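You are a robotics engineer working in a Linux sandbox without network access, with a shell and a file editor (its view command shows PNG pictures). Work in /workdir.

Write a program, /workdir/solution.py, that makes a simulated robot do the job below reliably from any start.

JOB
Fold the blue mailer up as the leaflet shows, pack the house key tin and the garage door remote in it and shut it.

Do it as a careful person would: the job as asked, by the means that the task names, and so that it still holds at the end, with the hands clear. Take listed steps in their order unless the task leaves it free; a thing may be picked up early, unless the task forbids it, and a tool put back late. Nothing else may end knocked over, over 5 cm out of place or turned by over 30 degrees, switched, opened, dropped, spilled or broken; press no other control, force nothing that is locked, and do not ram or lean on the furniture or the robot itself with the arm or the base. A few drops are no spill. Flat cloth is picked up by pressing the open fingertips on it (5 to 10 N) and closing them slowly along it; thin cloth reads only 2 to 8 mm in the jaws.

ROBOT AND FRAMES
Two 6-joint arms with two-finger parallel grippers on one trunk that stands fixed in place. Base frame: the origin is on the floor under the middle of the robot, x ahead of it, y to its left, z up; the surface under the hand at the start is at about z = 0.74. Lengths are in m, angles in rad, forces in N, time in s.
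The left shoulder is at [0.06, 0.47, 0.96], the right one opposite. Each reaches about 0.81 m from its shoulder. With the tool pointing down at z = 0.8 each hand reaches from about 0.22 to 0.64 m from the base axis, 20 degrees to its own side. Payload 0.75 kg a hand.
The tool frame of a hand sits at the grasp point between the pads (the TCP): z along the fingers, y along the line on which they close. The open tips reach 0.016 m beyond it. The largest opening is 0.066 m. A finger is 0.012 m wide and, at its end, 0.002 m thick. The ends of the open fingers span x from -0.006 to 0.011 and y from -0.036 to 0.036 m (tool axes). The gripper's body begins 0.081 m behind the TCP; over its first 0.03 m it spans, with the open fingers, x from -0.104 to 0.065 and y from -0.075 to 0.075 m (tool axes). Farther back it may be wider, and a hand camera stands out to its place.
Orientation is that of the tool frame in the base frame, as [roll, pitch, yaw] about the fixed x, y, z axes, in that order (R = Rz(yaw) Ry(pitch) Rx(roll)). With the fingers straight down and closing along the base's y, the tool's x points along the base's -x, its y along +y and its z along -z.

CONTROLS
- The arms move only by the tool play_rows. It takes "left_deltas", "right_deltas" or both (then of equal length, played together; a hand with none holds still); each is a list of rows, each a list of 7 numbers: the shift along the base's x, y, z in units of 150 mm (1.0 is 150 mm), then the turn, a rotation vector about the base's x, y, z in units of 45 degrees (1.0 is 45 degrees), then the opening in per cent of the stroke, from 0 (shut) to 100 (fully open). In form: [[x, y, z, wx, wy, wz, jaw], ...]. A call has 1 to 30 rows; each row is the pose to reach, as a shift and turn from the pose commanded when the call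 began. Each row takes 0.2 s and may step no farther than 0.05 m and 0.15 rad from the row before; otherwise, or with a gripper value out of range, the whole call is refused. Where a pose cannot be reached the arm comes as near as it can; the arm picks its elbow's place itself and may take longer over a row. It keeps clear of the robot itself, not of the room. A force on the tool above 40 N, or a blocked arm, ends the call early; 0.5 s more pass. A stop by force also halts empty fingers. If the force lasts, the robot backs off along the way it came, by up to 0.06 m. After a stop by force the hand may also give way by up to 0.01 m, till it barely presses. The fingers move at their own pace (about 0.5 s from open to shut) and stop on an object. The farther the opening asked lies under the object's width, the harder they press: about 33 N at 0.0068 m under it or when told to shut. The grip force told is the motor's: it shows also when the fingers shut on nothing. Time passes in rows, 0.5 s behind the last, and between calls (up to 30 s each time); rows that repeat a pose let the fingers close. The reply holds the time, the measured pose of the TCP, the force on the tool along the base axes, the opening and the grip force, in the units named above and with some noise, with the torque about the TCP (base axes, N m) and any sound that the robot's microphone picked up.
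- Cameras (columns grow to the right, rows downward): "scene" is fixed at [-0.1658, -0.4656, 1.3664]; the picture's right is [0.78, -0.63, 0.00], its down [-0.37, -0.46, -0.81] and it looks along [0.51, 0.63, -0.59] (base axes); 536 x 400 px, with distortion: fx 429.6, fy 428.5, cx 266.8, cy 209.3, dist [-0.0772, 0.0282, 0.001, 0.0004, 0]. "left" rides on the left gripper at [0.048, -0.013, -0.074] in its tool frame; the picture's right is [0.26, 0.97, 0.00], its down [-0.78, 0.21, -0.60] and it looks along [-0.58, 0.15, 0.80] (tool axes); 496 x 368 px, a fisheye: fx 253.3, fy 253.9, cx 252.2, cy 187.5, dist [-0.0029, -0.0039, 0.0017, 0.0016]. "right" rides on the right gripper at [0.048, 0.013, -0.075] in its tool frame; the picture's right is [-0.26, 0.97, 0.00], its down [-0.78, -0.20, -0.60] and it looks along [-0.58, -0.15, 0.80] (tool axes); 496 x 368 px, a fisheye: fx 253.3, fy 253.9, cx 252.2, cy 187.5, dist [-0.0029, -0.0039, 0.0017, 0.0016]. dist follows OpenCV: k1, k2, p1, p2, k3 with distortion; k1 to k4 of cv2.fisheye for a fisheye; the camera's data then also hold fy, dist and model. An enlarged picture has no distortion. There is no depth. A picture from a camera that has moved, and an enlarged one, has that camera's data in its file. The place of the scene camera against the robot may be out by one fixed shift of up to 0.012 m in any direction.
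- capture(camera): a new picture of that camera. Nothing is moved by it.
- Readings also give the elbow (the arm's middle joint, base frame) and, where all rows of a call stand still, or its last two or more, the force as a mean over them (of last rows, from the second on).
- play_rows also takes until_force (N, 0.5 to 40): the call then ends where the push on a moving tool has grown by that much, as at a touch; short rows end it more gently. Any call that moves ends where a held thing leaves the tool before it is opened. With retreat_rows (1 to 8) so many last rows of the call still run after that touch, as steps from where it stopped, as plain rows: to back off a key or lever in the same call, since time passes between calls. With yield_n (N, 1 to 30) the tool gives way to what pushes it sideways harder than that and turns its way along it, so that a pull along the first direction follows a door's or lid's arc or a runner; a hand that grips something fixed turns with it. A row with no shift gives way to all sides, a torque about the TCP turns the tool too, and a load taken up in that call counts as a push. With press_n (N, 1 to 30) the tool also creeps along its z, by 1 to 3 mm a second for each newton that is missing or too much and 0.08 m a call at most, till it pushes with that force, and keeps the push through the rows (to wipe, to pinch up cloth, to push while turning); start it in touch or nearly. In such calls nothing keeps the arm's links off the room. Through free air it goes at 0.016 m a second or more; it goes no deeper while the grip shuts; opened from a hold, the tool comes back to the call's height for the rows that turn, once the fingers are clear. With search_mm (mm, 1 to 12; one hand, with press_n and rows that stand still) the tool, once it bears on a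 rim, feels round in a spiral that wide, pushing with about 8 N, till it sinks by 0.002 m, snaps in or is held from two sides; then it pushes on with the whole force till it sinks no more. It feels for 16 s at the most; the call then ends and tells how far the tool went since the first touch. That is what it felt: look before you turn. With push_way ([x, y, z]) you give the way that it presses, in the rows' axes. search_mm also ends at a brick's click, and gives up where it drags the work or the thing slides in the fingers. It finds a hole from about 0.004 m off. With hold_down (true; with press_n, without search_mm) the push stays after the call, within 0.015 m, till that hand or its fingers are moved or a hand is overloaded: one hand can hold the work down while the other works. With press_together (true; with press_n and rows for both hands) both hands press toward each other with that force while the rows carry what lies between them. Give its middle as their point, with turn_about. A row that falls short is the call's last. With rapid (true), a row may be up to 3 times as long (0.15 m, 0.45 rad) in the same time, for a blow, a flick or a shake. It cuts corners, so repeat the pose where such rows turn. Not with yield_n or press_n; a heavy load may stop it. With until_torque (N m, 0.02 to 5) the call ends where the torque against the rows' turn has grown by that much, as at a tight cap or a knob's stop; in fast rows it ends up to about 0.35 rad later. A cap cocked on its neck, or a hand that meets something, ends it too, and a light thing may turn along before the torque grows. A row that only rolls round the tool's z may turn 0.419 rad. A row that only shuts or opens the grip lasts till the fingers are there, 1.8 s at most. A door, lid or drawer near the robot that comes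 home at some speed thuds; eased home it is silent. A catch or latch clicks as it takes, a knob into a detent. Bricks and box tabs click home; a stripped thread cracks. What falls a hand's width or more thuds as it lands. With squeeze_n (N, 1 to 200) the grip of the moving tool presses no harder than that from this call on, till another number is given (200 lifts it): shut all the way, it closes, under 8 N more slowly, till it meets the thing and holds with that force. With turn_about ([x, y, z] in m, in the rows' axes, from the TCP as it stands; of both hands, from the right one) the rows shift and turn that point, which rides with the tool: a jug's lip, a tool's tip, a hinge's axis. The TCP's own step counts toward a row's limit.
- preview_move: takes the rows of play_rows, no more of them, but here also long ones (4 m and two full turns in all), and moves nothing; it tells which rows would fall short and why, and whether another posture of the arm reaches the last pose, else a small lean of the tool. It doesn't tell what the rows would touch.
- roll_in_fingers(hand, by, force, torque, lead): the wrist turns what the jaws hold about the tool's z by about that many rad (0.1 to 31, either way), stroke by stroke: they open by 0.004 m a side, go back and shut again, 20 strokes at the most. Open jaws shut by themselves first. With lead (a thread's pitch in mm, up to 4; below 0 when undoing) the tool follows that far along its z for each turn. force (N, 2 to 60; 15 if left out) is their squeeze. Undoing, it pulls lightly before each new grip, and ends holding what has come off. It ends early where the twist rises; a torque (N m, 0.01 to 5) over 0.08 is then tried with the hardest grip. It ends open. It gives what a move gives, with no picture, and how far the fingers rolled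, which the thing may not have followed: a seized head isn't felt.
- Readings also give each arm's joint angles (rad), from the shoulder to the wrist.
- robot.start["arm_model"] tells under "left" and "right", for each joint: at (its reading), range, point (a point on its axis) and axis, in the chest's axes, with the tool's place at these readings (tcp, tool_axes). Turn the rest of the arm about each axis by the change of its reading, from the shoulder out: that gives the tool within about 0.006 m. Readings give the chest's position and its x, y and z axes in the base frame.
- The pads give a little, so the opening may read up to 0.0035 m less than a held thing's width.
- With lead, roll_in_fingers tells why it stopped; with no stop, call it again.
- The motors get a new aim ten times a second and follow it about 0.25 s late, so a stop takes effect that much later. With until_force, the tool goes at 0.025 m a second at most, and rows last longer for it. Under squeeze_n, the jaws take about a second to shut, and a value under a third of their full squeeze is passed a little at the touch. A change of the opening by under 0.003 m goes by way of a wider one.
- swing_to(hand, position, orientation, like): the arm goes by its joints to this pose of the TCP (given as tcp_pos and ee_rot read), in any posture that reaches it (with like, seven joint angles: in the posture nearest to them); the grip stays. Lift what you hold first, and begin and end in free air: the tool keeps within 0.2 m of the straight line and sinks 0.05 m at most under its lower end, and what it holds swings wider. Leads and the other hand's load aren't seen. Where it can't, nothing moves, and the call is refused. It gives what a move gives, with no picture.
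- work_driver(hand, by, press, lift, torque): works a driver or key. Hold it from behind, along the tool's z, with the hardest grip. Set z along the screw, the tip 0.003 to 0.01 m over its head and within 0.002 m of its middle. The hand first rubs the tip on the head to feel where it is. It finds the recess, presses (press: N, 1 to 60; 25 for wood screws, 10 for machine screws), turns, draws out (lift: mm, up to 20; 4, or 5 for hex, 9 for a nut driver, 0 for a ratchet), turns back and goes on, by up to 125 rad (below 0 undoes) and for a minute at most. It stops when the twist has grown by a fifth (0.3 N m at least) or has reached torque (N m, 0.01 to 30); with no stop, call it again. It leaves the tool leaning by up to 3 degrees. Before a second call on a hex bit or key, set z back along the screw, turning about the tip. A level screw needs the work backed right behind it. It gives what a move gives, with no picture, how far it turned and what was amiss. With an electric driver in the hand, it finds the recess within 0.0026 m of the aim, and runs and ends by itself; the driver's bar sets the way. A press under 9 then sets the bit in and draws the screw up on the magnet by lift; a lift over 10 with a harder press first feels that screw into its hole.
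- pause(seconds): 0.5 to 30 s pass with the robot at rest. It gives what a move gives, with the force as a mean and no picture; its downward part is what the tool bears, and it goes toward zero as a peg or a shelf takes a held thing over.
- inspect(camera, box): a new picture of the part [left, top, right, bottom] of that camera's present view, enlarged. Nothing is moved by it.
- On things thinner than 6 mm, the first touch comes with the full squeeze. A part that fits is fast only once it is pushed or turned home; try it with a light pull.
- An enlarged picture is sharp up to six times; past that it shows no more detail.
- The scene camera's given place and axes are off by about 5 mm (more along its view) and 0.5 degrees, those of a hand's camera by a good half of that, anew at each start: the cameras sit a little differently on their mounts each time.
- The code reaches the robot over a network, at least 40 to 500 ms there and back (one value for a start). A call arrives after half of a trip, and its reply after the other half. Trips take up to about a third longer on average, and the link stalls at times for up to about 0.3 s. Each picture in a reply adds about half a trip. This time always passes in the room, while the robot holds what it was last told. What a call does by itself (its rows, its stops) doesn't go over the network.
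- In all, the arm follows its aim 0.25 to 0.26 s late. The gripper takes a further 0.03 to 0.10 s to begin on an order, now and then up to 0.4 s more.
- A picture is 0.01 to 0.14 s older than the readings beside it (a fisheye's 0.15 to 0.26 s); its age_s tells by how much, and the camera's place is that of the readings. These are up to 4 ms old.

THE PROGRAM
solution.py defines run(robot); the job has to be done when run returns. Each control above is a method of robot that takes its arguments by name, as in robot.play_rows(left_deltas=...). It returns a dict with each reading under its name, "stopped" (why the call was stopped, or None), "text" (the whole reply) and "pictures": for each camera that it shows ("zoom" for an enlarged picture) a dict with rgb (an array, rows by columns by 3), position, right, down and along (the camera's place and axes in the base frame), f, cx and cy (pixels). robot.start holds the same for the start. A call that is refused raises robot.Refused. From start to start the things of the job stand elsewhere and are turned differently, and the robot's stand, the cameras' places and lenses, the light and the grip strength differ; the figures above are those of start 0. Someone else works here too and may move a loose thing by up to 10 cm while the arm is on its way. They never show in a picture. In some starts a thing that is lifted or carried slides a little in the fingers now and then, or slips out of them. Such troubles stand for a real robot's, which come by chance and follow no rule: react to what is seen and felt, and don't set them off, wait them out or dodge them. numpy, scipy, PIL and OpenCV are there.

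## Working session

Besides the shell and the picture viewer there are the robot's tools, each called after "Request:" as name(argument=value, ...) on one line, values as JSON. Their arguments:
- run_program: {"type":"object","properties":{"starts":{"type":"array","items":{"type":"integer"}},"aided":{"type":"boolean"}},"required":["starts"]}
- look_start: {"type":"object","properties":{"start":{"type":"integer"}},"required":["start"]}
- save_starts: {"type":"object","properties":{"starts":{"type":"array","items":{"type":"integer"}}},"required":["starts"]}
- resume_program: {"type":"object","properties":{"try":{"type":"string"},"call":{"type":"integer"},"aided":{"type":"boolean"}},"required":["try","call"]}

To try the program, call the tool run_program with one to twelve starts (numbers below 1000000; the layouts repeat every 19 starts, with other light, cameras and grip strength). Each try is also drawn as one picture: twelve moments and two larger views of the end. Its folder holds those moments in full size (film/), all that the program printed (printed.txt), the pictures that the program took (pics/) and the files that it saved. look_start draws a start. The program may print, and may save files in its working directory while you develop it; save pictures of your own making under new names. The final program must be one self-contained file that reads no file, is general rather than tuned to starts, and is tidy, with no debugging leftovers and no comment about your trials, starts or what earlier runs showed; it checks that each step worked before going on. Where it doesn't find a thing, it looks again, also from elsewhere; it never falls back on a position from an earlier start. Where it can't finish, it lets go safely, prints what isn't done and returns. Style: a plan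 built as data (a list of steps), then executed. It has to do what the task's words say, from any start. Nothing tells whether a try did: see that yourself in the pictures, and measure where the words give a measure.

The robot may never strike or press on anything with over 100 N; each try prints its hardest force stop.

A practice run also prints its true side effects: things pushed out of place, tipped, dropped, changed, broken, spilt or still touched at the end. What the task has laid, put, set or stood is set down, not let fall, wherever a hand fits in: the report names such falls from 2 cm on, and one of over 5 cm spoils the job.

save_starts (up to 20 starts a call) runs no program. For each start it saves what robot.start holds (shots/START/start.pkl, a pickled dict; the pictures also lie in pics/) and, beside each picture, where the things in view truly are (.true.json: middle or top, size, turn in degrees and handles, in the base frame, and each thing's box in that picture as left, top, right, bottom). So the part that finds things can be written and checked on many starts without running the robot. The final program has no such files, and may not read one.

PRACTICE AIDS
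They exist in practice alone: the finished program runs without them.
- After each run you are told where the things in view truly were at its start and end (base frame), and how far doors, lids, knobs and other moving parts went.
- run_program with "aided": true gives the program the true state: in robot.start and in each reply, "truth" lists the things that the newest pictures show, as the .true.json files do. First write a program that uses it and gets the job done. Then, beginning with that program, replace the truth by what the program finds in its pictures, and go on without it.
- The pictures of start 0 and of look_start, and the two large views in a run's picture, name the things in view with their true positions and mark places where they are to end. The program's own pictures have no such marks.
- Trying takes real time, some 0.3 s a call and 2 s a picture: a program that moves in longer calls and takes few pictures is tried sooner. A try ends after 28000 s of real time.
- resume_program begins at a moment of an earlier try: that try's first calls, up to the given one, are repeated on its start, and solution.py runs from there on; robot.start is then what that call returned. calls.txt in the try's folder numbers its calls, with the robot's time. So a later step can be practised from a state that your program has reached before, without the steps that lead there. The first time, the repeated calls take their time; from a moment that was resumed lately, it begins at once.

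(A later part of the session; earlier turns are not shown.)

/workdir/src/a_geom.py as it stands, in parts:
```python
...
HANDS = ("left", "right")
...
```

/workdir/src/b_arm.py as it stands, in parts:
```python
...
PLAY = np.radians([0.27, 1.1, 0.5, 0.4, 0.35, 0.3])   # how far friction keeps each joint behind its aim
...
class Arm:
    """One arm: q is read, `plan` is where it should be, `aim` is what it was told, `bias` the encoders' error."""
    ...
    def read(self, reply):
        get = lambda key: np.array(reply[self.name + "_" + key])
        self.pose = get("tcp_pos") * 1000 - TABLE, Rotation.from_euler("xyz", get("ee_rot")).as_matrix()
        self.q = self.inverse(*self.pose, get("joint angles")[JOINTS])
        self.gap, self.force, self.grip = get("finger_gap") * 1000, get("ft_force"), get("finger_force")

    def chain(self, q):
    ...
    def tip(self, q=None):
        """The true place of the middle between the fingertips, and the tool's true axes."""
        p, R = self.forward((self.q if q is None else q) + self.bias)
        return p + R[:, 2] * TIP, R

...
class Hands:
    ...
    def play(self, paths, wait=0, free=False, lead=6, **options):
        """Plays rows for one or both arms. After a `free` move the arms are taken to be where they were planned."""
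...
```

```bash
cd /workdir && cat src/a_geom.py src/b_arm.py dev/dbg.py
```

```text
import cv2
import numpy as np
from scipy.ndimage import map_coordinates
from scipy.optimize import least_squares
from scipy.spatial.transform import Rotation

# Lengths are in mm and angles in degrees, except for joint angles (rad).
# World: the robot's base frame with z = 0 on the table.
# Mailer frame: origin under the middle of its base, u toward the lid, v to the left.
TABLE = np.array([0.0, 0.0, 740.0])
HANDS = ("left", "right")


class Trouble(Exception):
    """A step did not work."""


# ---------------------------------------------------------------- geometry

def vec(*x):
    return np.array(x, float)


def heading(az):
    return vec(np.cos(np.radians(az)), np.sin(np.radians(az)), 0)


def rodrigues(w):
    return cv2.Rodrigues(np.asarray(w, float))[0]


def rotvec(R):
    return Rotation.from_matrix(R).as_rotvec()


def spin(axis, angle):
    return rodrigues(np.asarray(axis, float) * np.radians(angle))


def rz(angle):
    return spin((0, 0, 1), angle)


def wrap(angle):
    return (angle + 180) % 360 - 180


def tool(face, *leans):
    """Fingers down, hand camera on the side `face`; each (azimuth, angle) leans the tips that way."""
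    R = rz(face) @ np.diag([1.0, -1.0, -1.0])
    for az, angle in leans:
        R = spin(heading(az - 90), angle) @ R
    return R


def between(tip, R, way, gap):
    """Where the middle between the fingertips is when the finger that closes along `way` is at `tip`."""
    return np.asarray(tip, float) + R[:, 1] * np.sign(R[:, 1] @ way) * gap / 2


# ---------------------------------------------------------------- the mailer

def mirrored(half):
    return half + [(u, -v) for u, v in half[::-1] if v]


def build_panels():
    """name: (parent, a point on its crease, the azimuth in which it lies from there, outline on the flat blank)"""
    panels = {
        "base": (None, (0, 0), 0, mirrored([(-46.5, 83.2), (46.5, 83.2)])),
        "front": ("base", (-46.5, 0), 180, mirrored(
            [(-93, 0), (-94.5, 5.5), (-98.5, 9.5), (-104.3, 11), (-104.3, 80.8), (-46.5, 80.8)])),
        "back": ("base", (46.5, 0), 0, mirrored([(46.5, 80.8), (104.4, 80.8)])),
        "lid": ("back", (104.4, 0), 0, mirrored([(104.4, 72), (194.4, 72)])),
        "flap": ("lid", (194.4, 0), 0, mirrored(
            [(194.4, 67.3), (223.7, 67.3), (232, 65.4), (239.6, 61), (244.3, 53.7), (246, 45.5)])),
    }
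    ear = [(102.3, 80.8), (101, 97.5), (86.5, 122.2), (53.5, 122.2), (49.7, 118), (49.7, 80.8)]
    sides = {
        "front ear": ("front", 80.8, [(-u, v) for u, v in ear]),
        "back ear": ("back", 80.8, ear),
        "outer": ("base", 83.2, [(-48, 83.2), (-48, 141.5), (48, 141.5), (48, 83.2)]),
        "top": ("%s outer", 141.5, [(-44.2, 141.5), (-44, 148.2), (44, 148.2), (44.2, 141.5)]),
        "inner": ("%s top", 148.2, [(-44, 148.2), (-41, 204), (41, 204), (44, 148.2)]),
        "wing": ("lid", 72, [(107.3, 72), (108.3, 80.7), (111.3, 88), (117, 96.4), (125, 104.7), (134, 113),
                             (144.7, 120.8), (170, 120.8), (187.3, 72)]),
    }
    for side, s in (("left", 1), ("right", -1)):
        for name, (parent, crease, outline) in sides.items():
            panels[side + " " + name] = (parent.replace("%s", side), (0, s * crease), 90 * s,
                                         [(u, s * v) for u, v in outline])
    return panels


PANELS = build_panels()
CARD = 3.0


def panel_poses(folds):
    """For each panel the turn and shift that take it from the flat blank to its folded place."""
    poses = {"base": (np.eye(3), np.zeros(3))}
    for name, (parent, point, az, _) in PANELS.items():
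        if parent:
            R, t = poses[parent]
            E, pivot = spin(heading(az - 90), folds.get(name, 0.0)), vec(*point, CARD / 2)
            poses[name] = (R @ E, t + R @ (pivot - E @ pivot))
    return poses


def on_arc(name, radius, angle, along):
    """The point of a panel at `radius` from its crease and `along` it, when only that crease is folded."""
    _, point, az, _ = PANELS[name]
    out, a = heading(az), np.radians(angle)
    return vec(*point, CARD / 2) + np.abs(heading(az + 90)) * along + radius * (out * np.cos(a) + vec(0, 0, np.sin(a)))


class Frame:
    """A place and turn on the table."""

    def __init__(self, x=0.0, y=0.0, yaw=0.0):
        self.origin, self.yaw, self.R = vec(x, y, 0), float(yaw), rz(yaw)

    def world(self, p):
        return np.asarray(p, float) @ self.R.T + self.origin

    def local(self, p):
        return (np.asarray(p, float) - self.origin) @ self.R


WORLD = Frame()

def hooked(name, radius, angle, along, R, lap):
    """Where a fingertip is that reaches `lap` under the edge of a panel, whichever of the two touches the other."""
    edge = on_arc(name, radius, angle, along)
    inward = (on_arc(name, 0, angle, along) - edge) / radius
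    outside = (on_arc(name, radius, angle - 1, along) - edge) / np.radians(radius)
    finger = R[:, 2] / np.hypot(R[:, 2] @ inward, R[:, 2] @ outside)
    return edge + outside * (CARD / 2 + lap * max(0, finger @ outside)) \
        + inward * lap * (finger @ inward if finger @ outside > 0 else 1)



# ---------------------------------------------------------------- the arms

JOINTS = [0, 1, 3, 4, 5, 6]
PLAY = np.radians([0.27, 1.1, 0.5, 0.4, 0.35, 0.3])   # how far friction keeps each joint behind its aim
TIP = 16.0
WIDE = 66.0


class Arm:
    """One arm: q is read, `plan` is where it should be, `aim` is what it was told, `bias` the encoders' error."""

    def __init__(self, name, start):
        model, chest = start["arm_model"][name], np.array(start["chest position"])
        self.name = name
        self.rest = np.array(model["at"])[JOINTS]
        self.limits = np.array(model["range"])[JOINTS]
        self.points = (np.array(model["point"])[JOINTS] + chest) * 1000 - TABLE
        self.axes = np.array([a / np.linalg.norm(a) for a in np.array(model["axis"])[JOINTS]])
        self.tcp = (np.array(model["tcp"]) + chest) * 1000 - TABLE
        self.tool = Rotation.from_matrix(np.array(model["tool_axes"]).T).as_matrix()
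        self.bias = np.zeros(6)
        self.read(start)
        self.plan, self.aim, self.jaw = self.q.copy(), self.q.copy(), min(WIDE, self.gap)

    def read(self, reply):
        get = lambda key: np.array(reply[self.name + "_" + key])
        self.pose = get("tcp_pos") * 1000 - TABLE, Rotation.from_euler("xyz", get("ee_rot")).as_matrix()
        self.q = self.inverse(*self.pose, get("joint angles")[JOINTS])
        self.gap, self.force, self.grip = get("finger_gap") * 1000, get("ft_force"), get("finger_force")

    def chain(self, q):
        R, t, axes, points = np.eye(3), np.zeros(3), [], []
        for axis, point, turn in zip(self.axes, self.points, q - self.rest):
            axes.append(R @ axis)
            points.append(R @ point + t)
            E = rodrigues(axis * turn)
            t, R = t + R @ (point - E @ point), R @ E
        return R @ self.tcp + t, R @ self.tool, np.array(axes), np.array(points)

    def forward(self, q):
        return self.chain(q)[:2]

    def inverse(self, p, R, seed):
        q = np.array(seed, float)
        for _ in range(60):
            at, turn, axes, points = self.chain(q)
            J = np.r_[np.cross(axes, at - points).T / 1000, axes.T]
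            error = np.r_[(p - at) / 1000, rotvec(R @ turn.T)]
            step = np.linalg.solve(J.T @ J + 1e-5 * np.eye(6), J.T @ error)
            q += step / max(1, abs(step).max() / 0.3)
            if abs(step).max() < 1e-5:
                break
        return q

    def tip(self, q=None):
        """The true place of the middle between the fingertips, and the tool's true axes."""
        p, R = self.forward((self.q if q is None else q) + self.bias)
        return p + R[:, 2] * TIP, R

    def solve(self, p, R, seed=None):
        """Joint readings for a tip pose: near `seed`, or else in the usual posture."""
        if seed is not None:
            q = self.inverse(p - R[:, 2] * TIP, R, seed + self.bias)
        else:
            way = p - R[:, 2] * 200 - self.points[0]
            q = self.inverse(p - R[:, 2] * TIP, R, vec(np.arctan2(way[1], way[0]), 0.6, 1.3, 0, 0.9, 0))
            if q[4] < 0:
                q[3:] = q[3] + np.pi, -q[4], q[5] + np.pi
            q = (q + np.pi) % (2 * np.pi) - np.pi
        q = q - self.bias
        if np.linalg.norm(self.tip(q)[0] - p) > 0.5 or (q < self.limits[:, 0] + 0.02).any() \
                or (q > self.limits[:, 1] - 0.02).any():
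            raise Trouble("the %s hand cannot reach %s (joints %s)" % (self.name, p.round(), np.degrees(q).round()))
        return q

    def line(self, frame, waypoints, step, turn):
        """Rows (joints, opening) along straight lines through (tip, axes, opening); None keeps a value."""
        q, jaw, rows = self.plan, self.jaw, []
        p, R = self.tip(q)
        for waypoint in waypoints:
            to, axes, opening = (*waypoint, None, None)[:3]
            p1 = p if to is None else frame.world(to)
            R1 = R if axes is None else frame.R @ axes
            jaw1 = jaw if opening is None else opening
            w = rotvec(R1 @ R.T)
            n = max(1, int(np.ceil(max(np.linalg.norm(p1 - p) / step, np.degrees(np.linalg.norm(w)) / turn))))
            for k in np.arange(1, n + 1) / n:
                q = self.solve(p + (p1 - p) * k, rodrigues(w * k) @ R, q)
                rows.append((q, jaw + (jaw1 - jaw) * k))
            p, R, jaw = p1, R1, jaw1
        return rows

    def swing(self, start, p, R, jaw):
        """Rows that go by the joints from `start` to a tip pose."""
        goal = self.solve(p, R)
        for n in range(1, 200):
            path = [start + (goal - start) * k / n for k in range(n + 1)]
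            poses = [self.forward(q) for q in path]
            if all(np.linalg.norm(b[0] - a[0]) < 32 and np.linalg.norm(rotvec(b[1] @ a[1].T)) < 0.11
                   for a, b in zip(poses, poses[1:])):
                return [(q, jaw) for q in path[1:]]


class Hands:
    """Moves both arms, leading each joint by its play."""

    def __init__(self, robot):
        self.robot, self.reply = robot, robot.start
        self.arms = {hand: Arm(hand, robot.start) for hand in HANDS}
        self.frame = WORLD
        self.heard = ""

    def take(self, reply):
        self.reply = reply
        self.heard += reply.get("text", "")
        for hand, arm in self.arms.items():
            if hand + "_tcp_pos" in reply:
                arm.read(reply)
        return reply

    def play(self, paths, wait=0, free=False, lead=6, **options):
        """Plays rows for one or both arms. After a `free` move the arms are taken to be where they were planned."""
        count = max(len(rows) for rows in paths.values()) + wait
        for first in range(0, count, 24):
            deltas = {}
            for hand, rows in paths.items():
                arm = self.arms[hand]
                p0, R0 = arm.forward(arm.aim)
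                deltas[hand + "_deltas"] = []
                for k in range(first, min(count, first + 24)):
                    q, arm.jaw = rows[min(k, len(rows) - 1)]
                    shift = np.clip((q - arm.plan) * lead, -0.7 * PLAY, 0.7 * PLAY)
                    arm.aim = q + np.clip(arm.aim - arm.plan + shift, -PLAY, PLAY)
                    arm.plan = q
                    p, R = arm.forward(arm.aim)
                    row = [*(p - p0) / 150, *rotvec(R @ R0.T) / (np.pi / 4), min(100, arm.jaw / WIDE * 100)]
                    deltas[hand + "_deltas"].append([float(x) for x in row])
            reply = self.take(self.robot.play_rows(**deltas, **options))
            if reply["stopped"]:
                for hand in paths:
                    arm = self.arms[hand]
                    arm.plan, arm.aim = arm.q.copy(), arm.q.copy()
                raise Trouble(reply["stopped"])
        if free:
            for hand in paths:
                arm = self.arms[hand]
                arm.aim, arm.plan = arm.aim + arm.q - arm.plan, arm.q.copy()

    def go(self, ways, step=20, turn=5, **options):
        """ways: {hand: waypoints in the mailer's frame}"""
        self.play({hand: self.arms[hand].line(self.frame, w, step, turn) for hand, w in ways.items()}, **options)

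    def swing(self, poses):
        """poses: {hand: tip poses (tip, axes, opening) in free air, taken in turn}"""
        paths = {}
        for hand, stops in poses.items():
            arm, rows = self.arms[hand], []
            for p, R, jaw in stops:
                rows += arm.swing(rows[-1][0] if rows else arm.plan, self.frame.world(p), self.frame.R @ R, jaw)
            paths[hand] = rows
        self.play(paths, free=True)

    def at(self, hand):
        return self.frame.local(self.arms[hand].tip()[0])

    def planned(self, hand):
        arm = self.arms[hand]
        return self.frame.local(arm.tip(arm.plan)[0])

    def axes(self, hand):
        return self.frame.R.T @ self.arms[hand].tip()[1]

    def lag(self, hand):
        """How far something holds the tip off its planned place."""
        return self.at(hand) - self.planned(hand)

    def pause(self, seconds):
        self.take(self.robot.pause(seconds=seconds))


# ---------------------------------------------------------------- development helpers
import pickle,json,sys
np.set_printoptions(precision=1,suppress=True,linewidth=200)
CAL11={'left':[-0.04,0.91,-0.52,-1.98,3.4,0.28],'right':[1.18,0,0.44,-2.45,-1.6,-0.14]}
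def tname(n):
    n=n[12:].replace(' wall top',' top').replace(' wall','').replace('lid wing','wing').replace('tuck ',''); return n
def short(n): return ''.join(w[0] for w in n.split()).upper() if ' ' in n else n
def dproject(c,P):
    d=((P+TABLE)/1000-np.array(c['position']))@np.array([c['right'],c['down'],c['along']]).T
    return np.array([c['f']*d[0]/d[2]+c['cx'],c['f']*d[1]/d[2]+c['cy']])
class Dev(Hands):
    def __init__(s,robot,start=11):
        Hands.__init__(s,robot); s.n=0; s.folds={}; s.seen={}; s.k=0
        for h in HANDS: s.arms[h].bias=np.radians(CAL11[h])
        s.scene=pickle.load(open('/workdir/shots/%d/start.pkl'%start,'rb'))['pictures']['scene']; s.dry=type(robot).__name__=='Mock'
        if s.dry: robot.dry=s; s.frame=Frame(370,53,-7)
        s.truth(robot.start)
    def take(s,r):
        s.n+=1; Hands.take(s,r)
        if not s.dry and 'left_tcp_pos' in r:
            open('texts.txt','a').write('#%d %s\n'%(s.n,r['text'])); f=sys._getframe(1)
            open('log.txt','a').write(json.dumps(dict(n=s.n,opt=f.f_locals.get('options'),free=f.f_locals.get('free'),hands=list(f.f_locals.get('paths',[])),**{h:[list(x) for x in (a.aim,a.plan,a.q,a.force)] for h,a in s.arms.items()}),default=float)+'\n')
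        for w in ('click','thud','crack'):
            if w in r.get('text',''): i=r['text'].find(w); print('   SOUND',s.n,r['text'][max(0,i-40):i+40].replace('\n',' '))
        return r
    def truth(s,r,frame=True):
        s.seen={}
        for t in r.get('truth') or []:
            if t['name']=='blue mailer':
                s.tilt=t['tilt']; s.true=Frame(t['centre'][0]*1000,t['centre'][1]*1000,wrap(t['yaw']+90))
                if frame: s.frame=s.true
                s.seen['base']=0
            elif 'now' in t and 'mailer' in t['name']: s.seen[tname(t['name'])]=t['now']
            else: s.seen[t['name']]=t
        s.folds.update({k:v for k,v in s.seen.items() if k in PANELS})
    def see(s,tag='',P=(0,0,30),rad=170,cam='scene',frame=True,**expect):
        if s.dry:
            s.folds.update({k.replace('_',' '):v for k,v in expect.items()}); return
        if cam=='scene':
            c=s.scene; P=s.frame.world(P); uv=dproject(c,P); k=c['f']*rad/1000/np.linalg.norm((P+TABLE)/1000-c['position'])
            r=s.take(s.robot.inspect(camera='scene',box=[int(x) for x in (max(0,uv[0]-k*1.33),max(0,uv[1]-k),min(536,uv[0]+k*1.33),min(400,uv[1]+k))])); pic=r['pictures']['zoom']
        else: r=s.take(s.robot.capture(camera=cam)); pic=r['pictures'][cam]
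        old=dict(s.folds); s.truth(r,frame); s.k+=1
        name='%02d%s'%(s.k,tag); cv2.imwrite(name+'.png',pic['rgb'][...,::-1])
        if cam!='scene': pickle.dump((pic,{k:v for k,v in r.items() if k!='pictures'}),open(name+'.pkl','wb'))
        t=s.true
        print('#%d'%s.n,name,' '.join('%s=%.0f'%(short(k),v) for k,v in sorted(s.seen.items()) if k in PANELS and abs(v-old.get(k,0))>0.9),('@%.0f,%.0f,%.0f'%(*t.origin[:2],t.yaw)+(' tilt %d'%s.tilt if s.tilt else '')) if 'base' in s.seen else '')
    def show(s,h,tag=''):
        if s.dry: return
        a=s.arms[h]; print('#%d'%s.n,tag,h[0],s.at(h),'lag',s.lag(h),'F',(s.frame.R.T@a.force).round().astype(int),'gap %.1f'%a.gap)
```

```bash
cd /workdir && cat dev/prim.py dev/walls.py dev/dry.py mk
```

```text
DOWN=[0,0,-1]
UP=vec(0,0,1)
def press(g,ways,force=14,hold=True):
    g.go({h:[(vec(*p)+UP*2,)] for h,p in ways.items()},step=10)
    g.go({h:[(None,)] for h in ways},wait=7,press_n=force,push_way=DOWN,free=True,**({'hold_down':True} if hold else {}))
def rise(g,hands,z=60):
    g.go({h:[(g.planned(h)+UP*z,)] for h in hands},step=15,free=True)
def drag(g,goal,grips):
    g.swing({h:[(vec(*p)+UP*120,R,0)] for h,(p,R) in grips.items()})
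    g.go({h:[(vec(*p)+UP*25,)] for h,(p,R) in grips.items()})
    press(g,{h:p for h,(p,R) in grips.items()},8,False)
    a=g.frame; at={h:g.planned(h) for h in grips}; ways={h:[] for h in grips}
    for k in np.arange(1,5)/4:
        f=Frame(*(a.origin+(goal.origin-a.origin)*k)[:2],a.yaw+(goal.yaw-a.yaw)*k)
        for h,(p,R) in grips.items(): ways[h].append((a.local(f.world(at[h])),a.R.T@f.R@R))
    g.go(ways,step=8,turn=3,press_n=8,push_way=DOWN,free=True,wait=1)
    if g.dry: g.frame=goal
    rise(g,grips)
    g.see('drag')
def T(face,az,lean): return tool(face,(az,lean))
def at(name,u,v,folds,z=0):
    R,t=panel_poses(folds)[name]; return R@vec(u,v,z)+t
def hold(g,hand,p,R,force=18,back=70,brace=None):
    p=vec(*p); d=0 if brace is None else heading(brace)*9
    g.swing({hand:[(p-d+UP*back,R,0)]}); g.go({hand:[(p-d+UP*20,)]}); press(g,{hand:p-d},force,brace is None)
    if brace is not None: g.go({hand:[(g.planned(hand)+d,)]},step=3,wait=1,press_n=force,push_way=DOWN,hold_down=True,free=True)
SIDE={'left':1,'right':-1}
def slack(g,ways,n=8,share=1.0,**kw):
    """takes up the play for the coming move without moving"""
    deltas={}
    for h,d in ways.items():
        a=g.arms[h]; p,R=a.tip(a.plan); dq=a.solve(p+g.frame.R@d,R,a.plan)-a.plan
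        off0=a.aim-a.plan; off1=np.clip(off0+dq*6,-PLAY,PLAY); off1=off0+(off1-off0)*share; p0,R0=a.forward(a.aim); rows=[]
        for k in np.arange(1,n+1)/n:
            a.aim=a.plan+off0+(off1-off0)*k; p,R=a.forward(a.aim); rows.append([float(x) for x in (*(p-p0)/150,*rotvec(R@R0.T)/(np.pi/4),min(100,a.jaw/WIDE*100))])
        deltas[h+'_deltas']=rows
    r=g.take(g.robot.play_rows(**deltas,**kw))
    if r['stopped']: raise Trouble(r['stopped'])
def park(g,hands=HANDS):
    f=g.frame; g.frame=WORLD
    g.swing({h:[(vec(350,240*SIDE[h],170),T(180,-45*SIDE[h],15),g.arms[h].jaw)] for h in hands}); g.frame=f
def peel(g,hand,e,way,R,L,top,names,gap=66,over=10,pn=6,want=12,step=7):
    e=vec(e[0],e[1],0); mid=lambda p:between(p,R,way,gap); f0=g.frame; tip=lambda:g.at(hand)-mid(e)
    push=lambda:-(g.frame.R.T@g.arms[hand].force)@way if not g.dry else want
    def st(tag,look=False):
        if g.dry: return ''
        t=tip(); x=''
        if look:
            sys.stdout=open('/dev/null','w'); g.see('f',e*.5,200,frame=False); sys.stdout=sys.__stdout__
            x=' '+'/'.join('%.0f'%g.seen.get(n,-9) for n in names)+' sh%.0f'%(f0.local(g.true.world(e))-e).dot(way)
        return '%s %.0f,%.0f F%.0f,%.0f%s; '%(tag,t@way,t[2],push(),g.arms[hand].force[2],x)
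    g.swing({hand:[(mid(e-way*10)+UP*50,R,gap)]})
    g.go({hand:[(mid(e-way*10)+UP*z,) for z in (10,5,1)]},step=15)
    g.go({hand:[(None,)]},wait=7,press_n=pn,push_way=DOWN,free=True); s=st('dn')
    z=z0=tip()[2]
    try:
        g.go({hand:[(mid(e+way*over)+UP*z,)]},step=2,wait=1,press_n=pn,push_way=DOWN); s+=st('in')
        slack(g,{hand:UP*10},10); s+=st('sl')
        for k in range(12):
            h=tip()[2]-z0
            if h>top or (k>1 and push()<3.5): break
            over+=np.clip((want-push())*.6,-2,4)
            z+=step; h+=step if h>1 else 3; g.go({hand:[(mid(e+way*(over+L-np.sqrt(L**2-min(h,.85*L)**2)))+UP*z,)]},step=1.5,lead=0); s+=st('',1)
    finally: print(s)
    g.go({hand:[(g.planned(hand)-way*(over+35),),(g.planned(hand)-way*(over+35)+UP*50,)]},free=True,step=8)
S0=Frame(380,5,-8)
def arch(g,steps,skew=30,pn=6,u=-84):
    W={h:heading(-s*(90+skew)) for h,s in SIDE.items()}
    R=lambda h,lean:tool(SIDE[h]*(180-skew),(-SIDE[h]*(90+skew*1.3),lean))
    P=lambda h,v,z,lean:between(vec(u,SIDE[h]*(v+skew/10),z),R(h,lean),W[h],66)
    def st(tag,l,look=True):
        if look: g.see('f',(u,0,0),150,frame=False)
        if not g.dry: print(tag,'|'.join('%.0f,%.0f F%.0f,%.0f'%(*((g.at(h)-P(h,122,0,l))*[1,-s,1])[1:],-s*(g.frame.R.T@g.arms[h].force)[1],g.arms[h].force[2]) for h,s in SIDE.items()))
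    l=steps[0][1]
    g.swing({h:[(P(h,132,60,l),R(h,l),66)] for h in SIDE})
    g.go({h:[(P(h,132,z,l),) for z in (10,5,1)] for h in SIDE},step=15)
    g.go({h:[(None,)] for h in SIDE},wait=7,press_n=pn,push_way=DOWN,free=True); st('dn',l,False)
    z={h:(g.at(h)-P(h,122,0,l))[2] for h in SIDE}
    for d,l in steps:
        g.go({h:[(P(h,122-d,z[h],l),R(h,l))] for h in SIDE},step=2,turn=2,wait=1,press_n=pn,push_way=DOWN); st(d,l,False)
        if sum((P(h,122,0,l)-g.at(h))[1]*s for h,s in SIDE.items())>32: break
    g.go({h:[(g.planned(h)+vec(0,SIDE[h]*(d+12),2),),(g.planned(h)+vec(0,SIDE[h]*(d+12),50),)] for h in SIDE},free=True,step=8)
    g.see('r',(u,0,0),150)
def unhold(g,h,to):
    slack(g,{h:UP*10},4); g.go({h:[(g.planned(h)+UP*22,)]},step=8); g.go({h:[(to,)]},free=True)
def moved(g,goal,k,p,R):
    a=g.frame; f=Frame(*(a.origin+(goal.origin-a.origin)*k)[:2],a.yaw+(goal.yaw-a.yaw)*k)
    return a.local(f.world(p)),a.R.T@f.R@R
def front(g):
    V=35; R0=lambda lean,side=0:tool(90,(0,lean),(90,side))
    def c(a,lap=11):
        R=R0(np.interp(a,(15,50,138),(32,18,12)),np.interp(a,(40,138),(0,-15))); jaw=np.interp(a,(15,50,100),(66,40,28))
        return between(hooked('front',58,a,V,R,lap),R,heading(0),jaw)+heading(0)*np.interp(a,(30,70),(5,0)),R,jaw
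    low=lambda u,z,lean:(between(vec(u,V,z),R0(lean),heading(0),66),R0(lean),66)
    rise(g,HANDS,40); g.swing({'right':[(vec(50,-90,100),T(90,135,33),0)]}); g.swing({'left':[low(-108,70,22)]})
    g.go({'left':[low(-112,20,23),low(-111,5,24),low(-101,5,28),low(-90,4,33)]},step=6); g.show('left','under'); g.see('u',(-40,0,0),130)
    hold(g,'right',(22,-5,8),T(90,135,33),13,back=50); g.see('h',(-40,0,0),130); g.show('left','held')
    slack(g,{'left':UP*10},6)
    g.go({'left':[c(a) for a in (20,30,45,60,75,90,105,120,138)]},step=8); g.show('left','138'); g.see('f',frame=False,front=138)
    g.go({'left':[(None,)]},wait=22,press_n=12,free=True); g.show('left','pressed'); g.see('f',frame=False)
    g.go({'left':[c(a)[:1] for a in (120,100,80,65)]},free=True,step=12); g.see('r',front=87)
    unhold(g,'right',vec(70,-70,110))
def back(g):
    assert g.folds['front']>60
    V=40; f=g.folds['front']; goal=Frame(365,5,-41); B=lambda az,lean:T(az+150,az,lean)
    p=at('front',-46.5-34,V,{'front':f},1.5); R=tool(90,(0,90-f))
    g.go({'left':[(p+UP*10,R,30)]},step=10); g.see('h')
    g.go({'left':[(p,)]},step=5); g.go({'left':[(None,None,0)]},wait=3); g.show('left','pinch')
    g.go({'left':[moved(g,goal,k,p+UP*3,R) for k in (0,.5,1)]},step=10,turn=4); g.frame=goal; g.see('m',frame=False)
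    g.swing({'right':[(vec(150,-120,130),B(110,40),0)]})
    c=vec(-46.5,0,0); tilt=lambda a:(c+spin((0,-1,0),a)@(p-c)+UP*max(0,a-7)*4.5,spin((0,-1,0),a)@R)
    g.go({'left':[tilt(14)]},turn=3); g.see('t',(100,0,30),frame=False)
    g.swing({'right':[(vec(215,-115,70),B(98,58),0)]})
    g.go({'right':[(vec(215,-85,9),),(vec(215,-52,9),)]},step=8); g.see('u',(150,0,30),frame=False)
    g.go({'left':[tilt(7)]},turn=3); g.go({'left':[(None,None,30)]},wait=2); g.go({'left':[(p+UP*70,)]}); g.see('u',(150,0,30))
    g.swing({'left':[(vec(0,110,120),T(90,-90,30),0)]})
    hold(g,'left',(2,70,3),T(90,-90,42),16,back=50); g.see('h')
    for part in (((11,8,116,-54,100,62),(16,12,112,-54,105,74),(25,18,95,-52,125,86)),((35,22,72,-48,147,86),(48,20,40,-35,152,82)),((62,14,12,-15,155,74),(80,12,-6,10,155,64)),((100,12,-10,35,152,54),(113,12,-10,35,155,48)),((145,0,-10,35,160,36),)):
        w=[]
        if part[0][0]>130: slack(g,{'left':UP*10},4); g.go({'left':[(g.planned('left')+UP*12,),(vec(-6,88,22),),(vec(-10,190,100),)]},free=True)
        for b,l,s,v,az,lean in part:
            f={'back':b,'lid':l,'flap':6}; w.append((at('flap' if s>90 else 'lid' if s>0 else 'back',104.4+s,v,f,-3),B(az,lean)))
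        if g.dry: g.folds.update(f); g.folds['back']=160
        g.go({'right':w},step=10); g.show('right','b%d'%b); g.see('b',(80,0,60),frame=False,**f)
    c=lambda a:at('back',94,35,{'back':a},-3)
    g.go({'right':[(None,)]},wait=22,press_n=12,free=True,push_way=list(g.frame.R@vec(-.3,0,-1))); g.see('b',(80,0,60),frame=False)
    g.go({'right':[(c(a),B(155,lean)) for a,lean in ((120,45),(100,54),(80,64))]+[(c(80)+vec(30,-10,0),)]},free=True,step=12); g.see('r',back=78)
    g.go({'right':[(vec(170,-80,100),B(140,55))]}); g.see('e')
def walls(g):
    drag(g,Frame(382,-8,-8),{'left':((0,115,3),tool(180)),'right':((0,-115,3),tool(180))})
    if g.dry: g.frame=S0
    arch(g,[(d,14) for d in (10,14,18,21,24)],skew=26)
    if g.dry or min(g.folds['left front ear'],g.folds['right front ear'])<-10: front(g); back(g)
"""dry run of solution.py with ideal arms; reports clearances"""
import sys,pickle,numpy as np,os,runpy
from scipy.spatial import cKDTree
from scipy.spatial.transform import Rotation as Rot
import cv2
M=runpy.run_path('/workdir/solution.py'); os.makedirs('/tmp/dry',exist_ok=True); os.chdir('/tmp/dry')
def loft(levels,step=4):
    P=[]
    for (d0,*a),(d1,*b) in zip(levels,levels[1:]):
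        for k in np.linspace(0,1,int((d1-d0)/step)+2):
            x0,x1,y0,y1=np.array(a)*(1-k)+np.array(b)*k; d=d0+(d1-d0)*k
            xs=np.linspace(x0,x1,int((x1-x0)/step)+2); ys=np.linspace(y0,y1,int((y1-y0)/step)+2)
            if (d==levels[0][0] or d==levels[-1][0]): P+=[(x,y,-d) for x in xs for y in ys]
            else: P+=[(x,y,-d) for x in xs for y in (y0,y1)]+[(x,y,-d) for x in (x0,x1) for y in ys]
    return np.array(P)
def bx(d0,d1,*a): return loft([(d0,*a),(d1,*a)],7)
FING=loft([(0,-6,6,0,2),(50,-23,21,4.5,22.5),(66,-29,26,6,26),(77,-27,24,7,26),(88,-20,20,7,26)])
def parts(h,jaw):
    fy=-13 if h=='left' else 13
    return {'finger':np.r_[FING+[0,jaw/2,0],(FING+[0,jaw/2,0])*[1,-1,1]],**BODY,'cube':CUBE+[0,fy,0]}
BODY={'bar':np.r_[bx(88,118,-21,21,-76,76),bx(100,120,-37,28,-35,35)],'d405':np.r_[bx(111,155,-117,-68,-24,24),bx(128,150,-68,-40,-12,12)],'wrist':np.r_[bx(100,150,-40,14,-18,18),bx(150,225,-31,31,-31,31)]}
CUBE=np.r_[bx(87,110,40,62,-11,11),bx(98,106,20,40,-4,4)]
def cloud(arm,q,jaw):
    p,R=arm.tip(q); C={k:v@R.T+p for k,v in parts(arm.name,jaw).items()}
    _,_,A,P=arm.chain(q+arm.bias); w=p-R[:,2]*200; e=P[2]; ax=A[3]*np.sign(A[3]@(w-e)); L=(w-e)@ax
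    n=np.cross(ax,[0,0,1]); n/=np.linalg.norm(n); m=np.cross(ax,n)
    C['forearm']=np.array([w-ax*s+32*(n*np.cos(t)+m*np.sin(t)) for s in np.arange(0,L,12) for t in np.arange(0,6.28,0.52)])
    return C
def pdist(P,name,pose):
    R,t=pose; Q=(P-t)@R; dz=abs(Q[:,2]-1.5)-1.5; poly=np.array(M['PANELS'][name][3],float)
    near=(dz<12)&(Q[:,:2]>poly.min(0)-12).all(1)&(Q[:,:2]<poly.max(0)+12).all(1)
    if not near.any(): return 99
    Q=Q[near]; dz=dz[near]; c=poly.astype('f4')
    e=np.array([max(0,-cv2.pointPolygonTest(c,(float(x),float(y)),True)) for x,y in Q[:,:2]])
    return np.where(e>0,np.hypot(e,np.maximum(dz,0)),dz).min()
def clearances(g,Q,J,hands):
    C={h:cloud(g.arms[h],Q[h],J[h]) for h in Q}; out={}; poses=M['panel_poses'](g.folds)
    for h in hands:
        for k,P in C[h].items():
            if k!='finger': out[h[0]+'.'+k+'/table']=P[:,2].min()
            out[h[0]+'.'+k+'/stand']=np.hypot(np.maximum(P[:,0]-180,0),np.maximum(P[:,2]-117,0)).min()-8
            out[h[0]+'.'+k+'/leaflet']=np.hypot(np.maximum((650+P[:,2]*0.35-P[:,0])*0.94,0),np.maximum(abs(P[:,1]-110)-230,0)).min()-8
            L=g.frame.local(P)
            if L[:,2].min()<215:
                for n in poses:
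                    if k=='finger' and abs(poses[n][0][2,2]-1)<1e-3 and poses[n][1][2]<1: continue
                    out[h[0]+'.'+k+'/'+M['short'](n)]=pdist(L,n,poses[n])+(3 if k=='finger' else 0)
    for k,P in C['left'].items():
        T=cKDTree(P)
        for m,S in C['right'].items(): out['l.%s/r.%s'%(k,m)]=min(99,T.query(S,distance_upper_bound=30)[0].min())-8
    return out
class Mock:
    dry=None
    class Refused(Exception): pass
    def __init__(s):
        s.start=pickle.load(open('/workdir/shots/11/start.pkl','rb')); s.r=dict(s.start,text='',stopped=None); s.t=0; s.q=None
    def play_rows(s,**k):
        g=s.dry; s.r=dict(s.r); hs=[h for h in g.arms if h+'_deltas' in k]; n=len(k[hs[0]+'_deltas']); worst={}; s.t+=n*.2+.7
        if s.q is None: s.q={h:a.q.copy() for h,a in g.arms.items()}; s.aim={h:a.q.copy() for h,a in g.arms.items()}; s.j={h:66 for h in g.arms}
        P0={h:g.arms[h].forward(s.aim[h]) for h in hs}; qs={h:[] for h in hs}; last={h:np.zeros(6) for h in hs}
        for i in range(n):
            for h in hs:
                a=g.arms[h]; w=np.array(k[h+'_deltas'][i]); p=P0[h][0]+w[:3]*150; R=Rot.from_rotvec(w[3:6]*np.pi/4).as_matrix()@P0[h][1]
                if np.linalg.norm(w[:3]-last[h][:3])*150>50 or (Rot.from_rotvec(w[3:6]*np.pi/4)*Rot.from_rotvec(last[h][3:6]*np.pi/4).inv()).magnitude()>.15: print('   ROW TOO LONG',h,i)
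                last[h]=w; s.aim[h]=a.inverse(p,R,s.aim[h]); s.q[h]=np.clip(s.q[h],s.aim[h]-M['PLAY'],s.aim[h]+M['PLAY']); s.j[h]=w[6]*.66; qs[h].append(np.degrees(s.q[h]))
            if g.n>=SKIP and (i%2==0 or i==n-1):
                for key,v in clearances(g,s.q,s.j,hs).items():
                    if v<worst.get(key,(99,))[0]: worst[key]=(v,i+1)
        note=''
        for h in hs:
            p,R=g.arms[h].forward(s.q[h]); s.r[h+'_tcp_pos']=(p+M['TABLE'])/1000; s.r[h+'_ee_rot']=Rot.from_matrix(R).as_euler('xyz'); s.r[h+'_joint angles']=np.insert(s.q[h],2,0); s.r[h+'_finger_gap']=s.j[h]/1000
            Q=np.array(qs[h])
            if Q[:,4].min()<(27 if k.get('press_n') else 16) or abs(Q[:,[3,5]]).max()>163 or Q[:,1].max()>66 or Q[:,2].min()<14: note+=' %s q%s q5min %.0f'%(h[0],Q[-1].round().astype(int),Q[:,4].min())
        bad=' '.join('%s=%.0f@%d'%(k,*v) for k,v in worst.items() if v[0]<4)
        if (bad or note) and g.n>=SKIP:
            f=sys._getframe()
            while f.f_code.co_name in ('play_rows','play','go','swing'): f=f.f_back
            print('#%d %s:%d (%d rows)'%(g.n+1,f.f_code.co_name,f.f_lineno,n),note,bad)
        return s.r
    def pause(s,seconds): s.t+=seconds; return s.r
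if __name__=='__main__':
    SKIP=int(sys.argv[1]) if len(sys.argv)>1 else 0
    m=Mock(); M['run'](m); print('time %.0f s, %d calls'%(m.t,m.dry.n))
#!/bin/bash
# mk EXP... : build a development solution.py
cd /workdir; cat src/a_geom.py src/b_arm.py dev/dbg.py "$@" > solution.py
```

```bash
cd /workdir && ls pics | head -50; ls runs/049_start11 | head -50; ls dev; cat runs/049_start11/printed.txt
```

```text
m0.png
m1.png
ortho_raw.png
01drag.png
02r.png
03u.png
04h.png
05f.png
06f.png
07r.png
08h.png
09m.png
10t.png
11u.png
12u.png
13h.png
14b.png
15b.png
16b.png
17b.png
18b.png
19b.png
20r.png
21e.png
calls.txt
film
film.png
log.txt
pics
printed.txt
solution.py
texts.txt
dbg.py
dry.py
dry1.py
e1.py
e2.py
e3.py
e4.py
e5.py
e6.py
e7.py
e8.py
e9.py
kin.py
lg.py
lib0.py
lib1.py
mont.py
ortho.py
p1.py
p2.py
p3.py
p4.py
pnp.py
pose.py
prim.py
q1.py
q2.py
q3.py
walls.py
walls_old.py
x.py
#7 01drag  @382,4,-7
dn -11,-1 F2,5|-13,1 F-1,11
10 2,-2 F-14,12|2,-0 F-19,14
14 10,-1 F-5,2|10,2 F-6,1
18 13,-2 F-13,14|14,0 F-15,14
21 18,-2 F-7,4|19,0 F-4,1
#16 02r LFE=-2 LI=1 RFE=-32 RO=-2 @384,1,-9 tilt 5
#20 under l [-64.5  37.7  20.3] lag [-2.2  2.7 -1.7] F [ 0 -1  1] gap 65.8
#21 03u RFE=-29 @396,-4,-11 tilt 4
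#26 04h front=4 LFE=-0 RFE=-0 RO=0 @399,0,-11
#26 held l [-81.5  34.6  18.1] lag [-3.   3.6 -3.9] F [0 1 4] gap 65.7
#28 138 l [-3.3 33.6 36.3] lag [-4.4 -2.2 -0.6] F [-6  3  4] gap 28.9
#29 05f front=121 RFE=-15 @413,-2,-15
#30 pressed l [ 8.9 32.6 24.6] lag [0. 0. 0.] F [-9  8 12] gap 28.9
#31 06f front=148 LFE=-31 RFE=-38 @413,-2,-15
#33 07r front=76 LFE=-12 RFE=-25 @413,-2,-15
#38 08h  @407,-7,-16
#40 pinch l [-51.8  35.5  38.4] lag [ 2.6 -4.5  3.8] F [-2  0  1] gap 2.4
#42 09m LW=1 @374,5,-41 tilt 1
#46 10t front=58 @370,5,-41 tilt 6
#49 11u flap=2 @373,7,-39 tilt 6
#53 12u front=70 RFE=-24 @376,7,-40
#59 13h front=73 @380,3,-39
#60 b25 r [172.4 -49.6  85.5] lag [ 0.9  2.4 -2.7] F [-2 -2  3] gap 0.0
#61 14b  @381,3,-39
#62 b48 r [104.8 -32.8  76.3] lag [ 0.4  2.2 -3.6] F [-2 -4  3] gap 0.0
#63 15b  @381,2,-39
#64 b80 r [60.4  9.3 43.6] lag [ 0.5 -0.7 -8.2] F [-1  1 -2] gap 0.0
#65 16b  @381,2,-39
#66 b113 r [32.7 34.9 38.6] lag [ 0.7 -0.1 -8.8] F [-1 -2 -2] gap 0.0
#67 17b  @381,2,-39
#70 b145 r [11.3 34.6 25.5] lag [ 1.5 -0.4 -7.1] F [-2 -7  1] gap 0.0
#71 18b  @378,22,-38
#73 19b  @379,28,-39
#75 20r  @379,21,-39
#77 21e  @379,21,-39
```

View /workdir/start0/pics/000_scene.png

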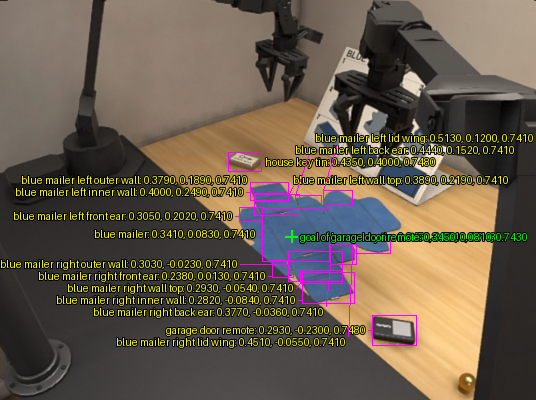

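```bash
cd /workdir && ls runs/*/log.txt | wc -l && head -c 900 runs/049_start11/calls.txt && cat > dev/fitplay.py <<'E'
import json,glob,pickle,numpy as np
exec(open('src/a_geom.py').read()+open('src/b_arm.py').read())
np.set_printoptions(precision=2,suppress=True,linewidth=200)
st=pickle.load(open('shots/11/start.pkl','rb')); A={h:Arm(h,st) for h in HANDS}
def torque(a,q):
    p,R,ax,pt=a.chain(q); w=p-R[:,2]*200
    ms=[(1,.8,pt[1]*.3+pt[2]*.7),(2,.32,pt[2]*.5+w*.5),(3,.41,pt[2]*.15+w*.85),(4,.12,w+R[:,2]*45),(5,.85,p-R[:,2]*95-R[:,0]*15)]
    return np.array([sum(np.cross((c-pt[j])/1000,[0,0,-9.81*m])@ax[j] for k,m,c in ms if k>=j) for j in range(6)])
D=[]
for f in sorted(glob.glob('runs/*/log.txt')):
    L=[json.loads(l) for l in open(f)]
    for a,b in zip(L,L[1:]):
        if b['opt'] or not b['hands']: continue
        for h in b['hands']:
            aim,plan,q,F=map(np.array,b[h]); z=A[h].tip(q)[0][2]
            if z<35: continue
            if a['opt'] and h in a['hands']: continue
            D.append(np.r_[q-aim,aim-plan,q-np.array(a[h][2]),torque(A[h],q),h=='left',int(f[5:8]),b['n']])
D=np.array(D); print(len(D)); np.save('/tmp/play.npy',D)
for j in range(6):
    e=np.degrees(D[:,j]); off=D[:,6+j]/PLAY[j]; t=D[:,18+j]; m=(abs(off)>.9)&(abs(D[:,12+j])>.02); s=np.sign(off)
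    X=np.c_[t,-s,-s*abs(t),np.ones(len(t))][m]; w=np.ones(m.sum())
    for _ in range(10):
        c=np.linalg.lstsq(X*w[:,None],e[m]*w,rcond=None)[0]; r=e[m]-X@c; w=1/np.sqrt(1+(r/.15)**2)
    print(j,m.sum(),'t range',t.min().round(2),t.max().round(2),'sag,play,play*t,const',c,'mad',np.median(abs(r)).round(2),'p90',np.percentile(abs(r),90).round(2))
E
python3 dev/fitplay.py
```

```text
24
1 2.1 s play_rows
2 3.8 s play_rows
3 5.2 s play_rows
4 7.5 s play_rows
5 10.1 s play_rows
6 11.6 s play_rows
7 11.8 s inspect
8 13.9 s play_rows
9 15.8 s play_rows
10 18.1 s play_rows
11 21.5 s play_rows
12 23.0 s play_rows
13 24.6 s play_rows
14 25.9 s play_rows
15 28.9 s play_rows
16 29.1 s inspect
17 30.5 s play_rows
18 35.3 s play_rows
19 38.7 s play_rows
20 42.6 s play_rows
21 42.9 s inspect
22 44.3 s play_rows
23 45.4 s play_rows
24 46.5 s play_rows
25 48.8 s play_rows
26 49.0 s inspect
27 51.1 s play_rows
28 55.3 s play_rows
29 55.5 s inspect
30 61.0 s play_rows
31 61.2 s inspect
32 63.6 s play_rows
33 63.9 s inspect
34 65.6 s play_rows
35 66.9 s play_rows
36 69.0 s play_rows
37 71.1 s play_rows
38 71.3 s inspect
39 72.7 s play_rows
40 74.4 s play_rows
41 77.0 s play_rows
42 77.2 s inspect
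43 83.0 s play_rows
44 84.3 s play_rows
45 86.0 s play_rows
46 86.2 s inspect
47 88.5 s pla335
0 212 t range 0.0 0.0 sag,play,play*t,const [0.   0.26 0.   0.01] mad 0.23 p90 0.78
1 270 t range 5.16 10.94 sag,play,play*t,const [ 0.34 -0.13  0.16 -2.54] mad 0.49 p90 1.32
2 244 t range 2.02 4.67 sag,play,play*t,const [-0.36 -1.23  0.49  1.05] mad 0.48 p90 2.12
3 222 t range -0.72 0.26 sag,play,play*t,const [ 0.09 -0.37  1.04 -0.08] mad 0.74 p90 2.46
4 258 t range -0.84 0.5 sag,play,play*t,const [ 0.55  0.53 -0.38  0.15] mad 0.52 p90 2.15
5 281 t range -0.07 0.1 sag,play,play*t,const [ 3.63  0.14 -2.4   0.11] mad 0.63 p90 2.27
```

```bash
cd /workdir && cat > dev/fitplay.py <<'E'
import json,glob,pickle,numpy as np
exec(open('src/a_geom.py').read()+open('src/b_arm.py').read())
np.set_printoptions(precision=2,suppress=True,linewidth=200)
st=pickle.load(open('shots/11/start.pkl','rb')); A={h:Arm(h,st) for h in HANDS}
def torque(a,q):
    p,R,ax,pt=a.chain(q); w=p-R[:,2]*200
    ms=[(1,.8,pt[1]*.3+pt[2]*.7),(2,.32,pt[2]*.5+w*.5),(3,.41,pt[2]*.15+w*.85),(4,.12,w+R[:,2]*45),(5,.85,p-R[:,2]*95-R[:,0]*15)]
    return np.array([sum(np.cross((c-pt[j])/1000,[0,0,-9.81*m])@ax[j] for k,m,c in ms if k>=j) for j in range(6)])
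D=[]
for f in sorted(glob.glob('runs/*/log.txt')):
    L=[json.loads(l) for l in open(f)]
    for h in HANDS:
        prev=None
        for b in L:
            if h not in b['hands']: continue
            aim,plan,q,F=map(np.array,b[h]); z=A[h].tip(q)[0][2]
            if b['opt'] or z<22: prev=None; continue
            off=aim-plan; cur=(q-aim,off/PLAY,torque(A[h],q),q)
            if prev is not None: D.append(np.r_[cur[0]-prev[0],prev[1],cur[1],prev[2],cur[2],q-prev[3],h=='left',int(f[5:8]),b['n']])
            prev=((-off if b['free'] else q-aim),)+cur[1:]
D=np.array(D); print(len(D))
for hand in (1,0):
  for j in range(6):
    e=np.degrees(D[:,j]); s0,s1,t0,t1,dq=(D[:,k+j] for k in (6,12,18,24,30)); m=(abs(s0)>.9)&(abs(s1)>.9)&(D[:,-3]==hand)&(abs(dq)>.02)
    X=np.c_[t1-t0,s0-s1,s0*abs(t0)-s1*abs(t1)][m]; w=np.ones(m.sum())
    for _ in range(20):
        c=np.linalg.lstsq(X*w[:,None],e[m]*w,rcond=None)[0]; r=e[m]-X@c; w=1/np.sqrt(1+(r/.1)**2)
    print(hand,j,m.sum(),'t',t1.min().round(2),t1.max().round(2),'sag,play,play*t',c,'mad',np.median(abs(r)).round(2),'p85',np.percentile(abs(r),85).round(2))
E
python3 dev/fitplay.py; sed -n 1,3p runs/049_start11/texts.txt | cut -c1-1500
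```

```text
370
1 0 108 t 0.0 0.0 sag,play,play*t [0.   0.14 0.  ] mad 0.26 p85 0.87
1 1 162 t 5.16 10.94 sag,play,play*t [0.17 0.38 0.11] mad 0.28 p85 0.68
1 2 144 t 1.77 4.67 sag,play,play*t [-1.23 -0.09  0.18] mad 0.33 p85 1.32
1 3 105 t -0.72 0.26 sag,play,play*t [ 0.97 -0.08  1.54] mad 0.54 p85 2.57
1 4 153 t -0.79 0.5 sag,play,play*t [4.67 0.14 1.36] mad 0.4 p85 1.63
1 5 143 t -0.1 0.1 sag,play,play*t [12.03  0.04 -0.63] mad 0.46 p85 1.76
0 0 87 t 0.0 0.0 sag,play,play*t [0.   0.15 0.  ] mad 0.25 p85 0.58
0 1 142 t 5.16 10.94 sag,play,play*t [ 0.12  1.13 -0.01] mad 0.34 p85 0.89
0 2 124 t 1.77 4.67 sag,play,play*t [-1.   -1.02  0.46] mad 0.55 p85 1.59
0 3 103 t -0.72 0.26 sag,play,play*t [-1.21  0.18  0.2 ] mad 0.32 p85 1.63
0 4 140 t -0.79 0.5 sag,play,play*t [ 1.34  0.56 -0.95] mad 0.35 p85 1.35
0 5 131 t -0.1 0.1 sag,play,play*t [9.05 0.12 1.24] mad 0.29 p85 1.43
#1 t: 2.1
left_tcp_pos: [0.3838, 0.1582, 0.8791]
left_ee_rot: [-3.071, 0.023, 3.037]
```

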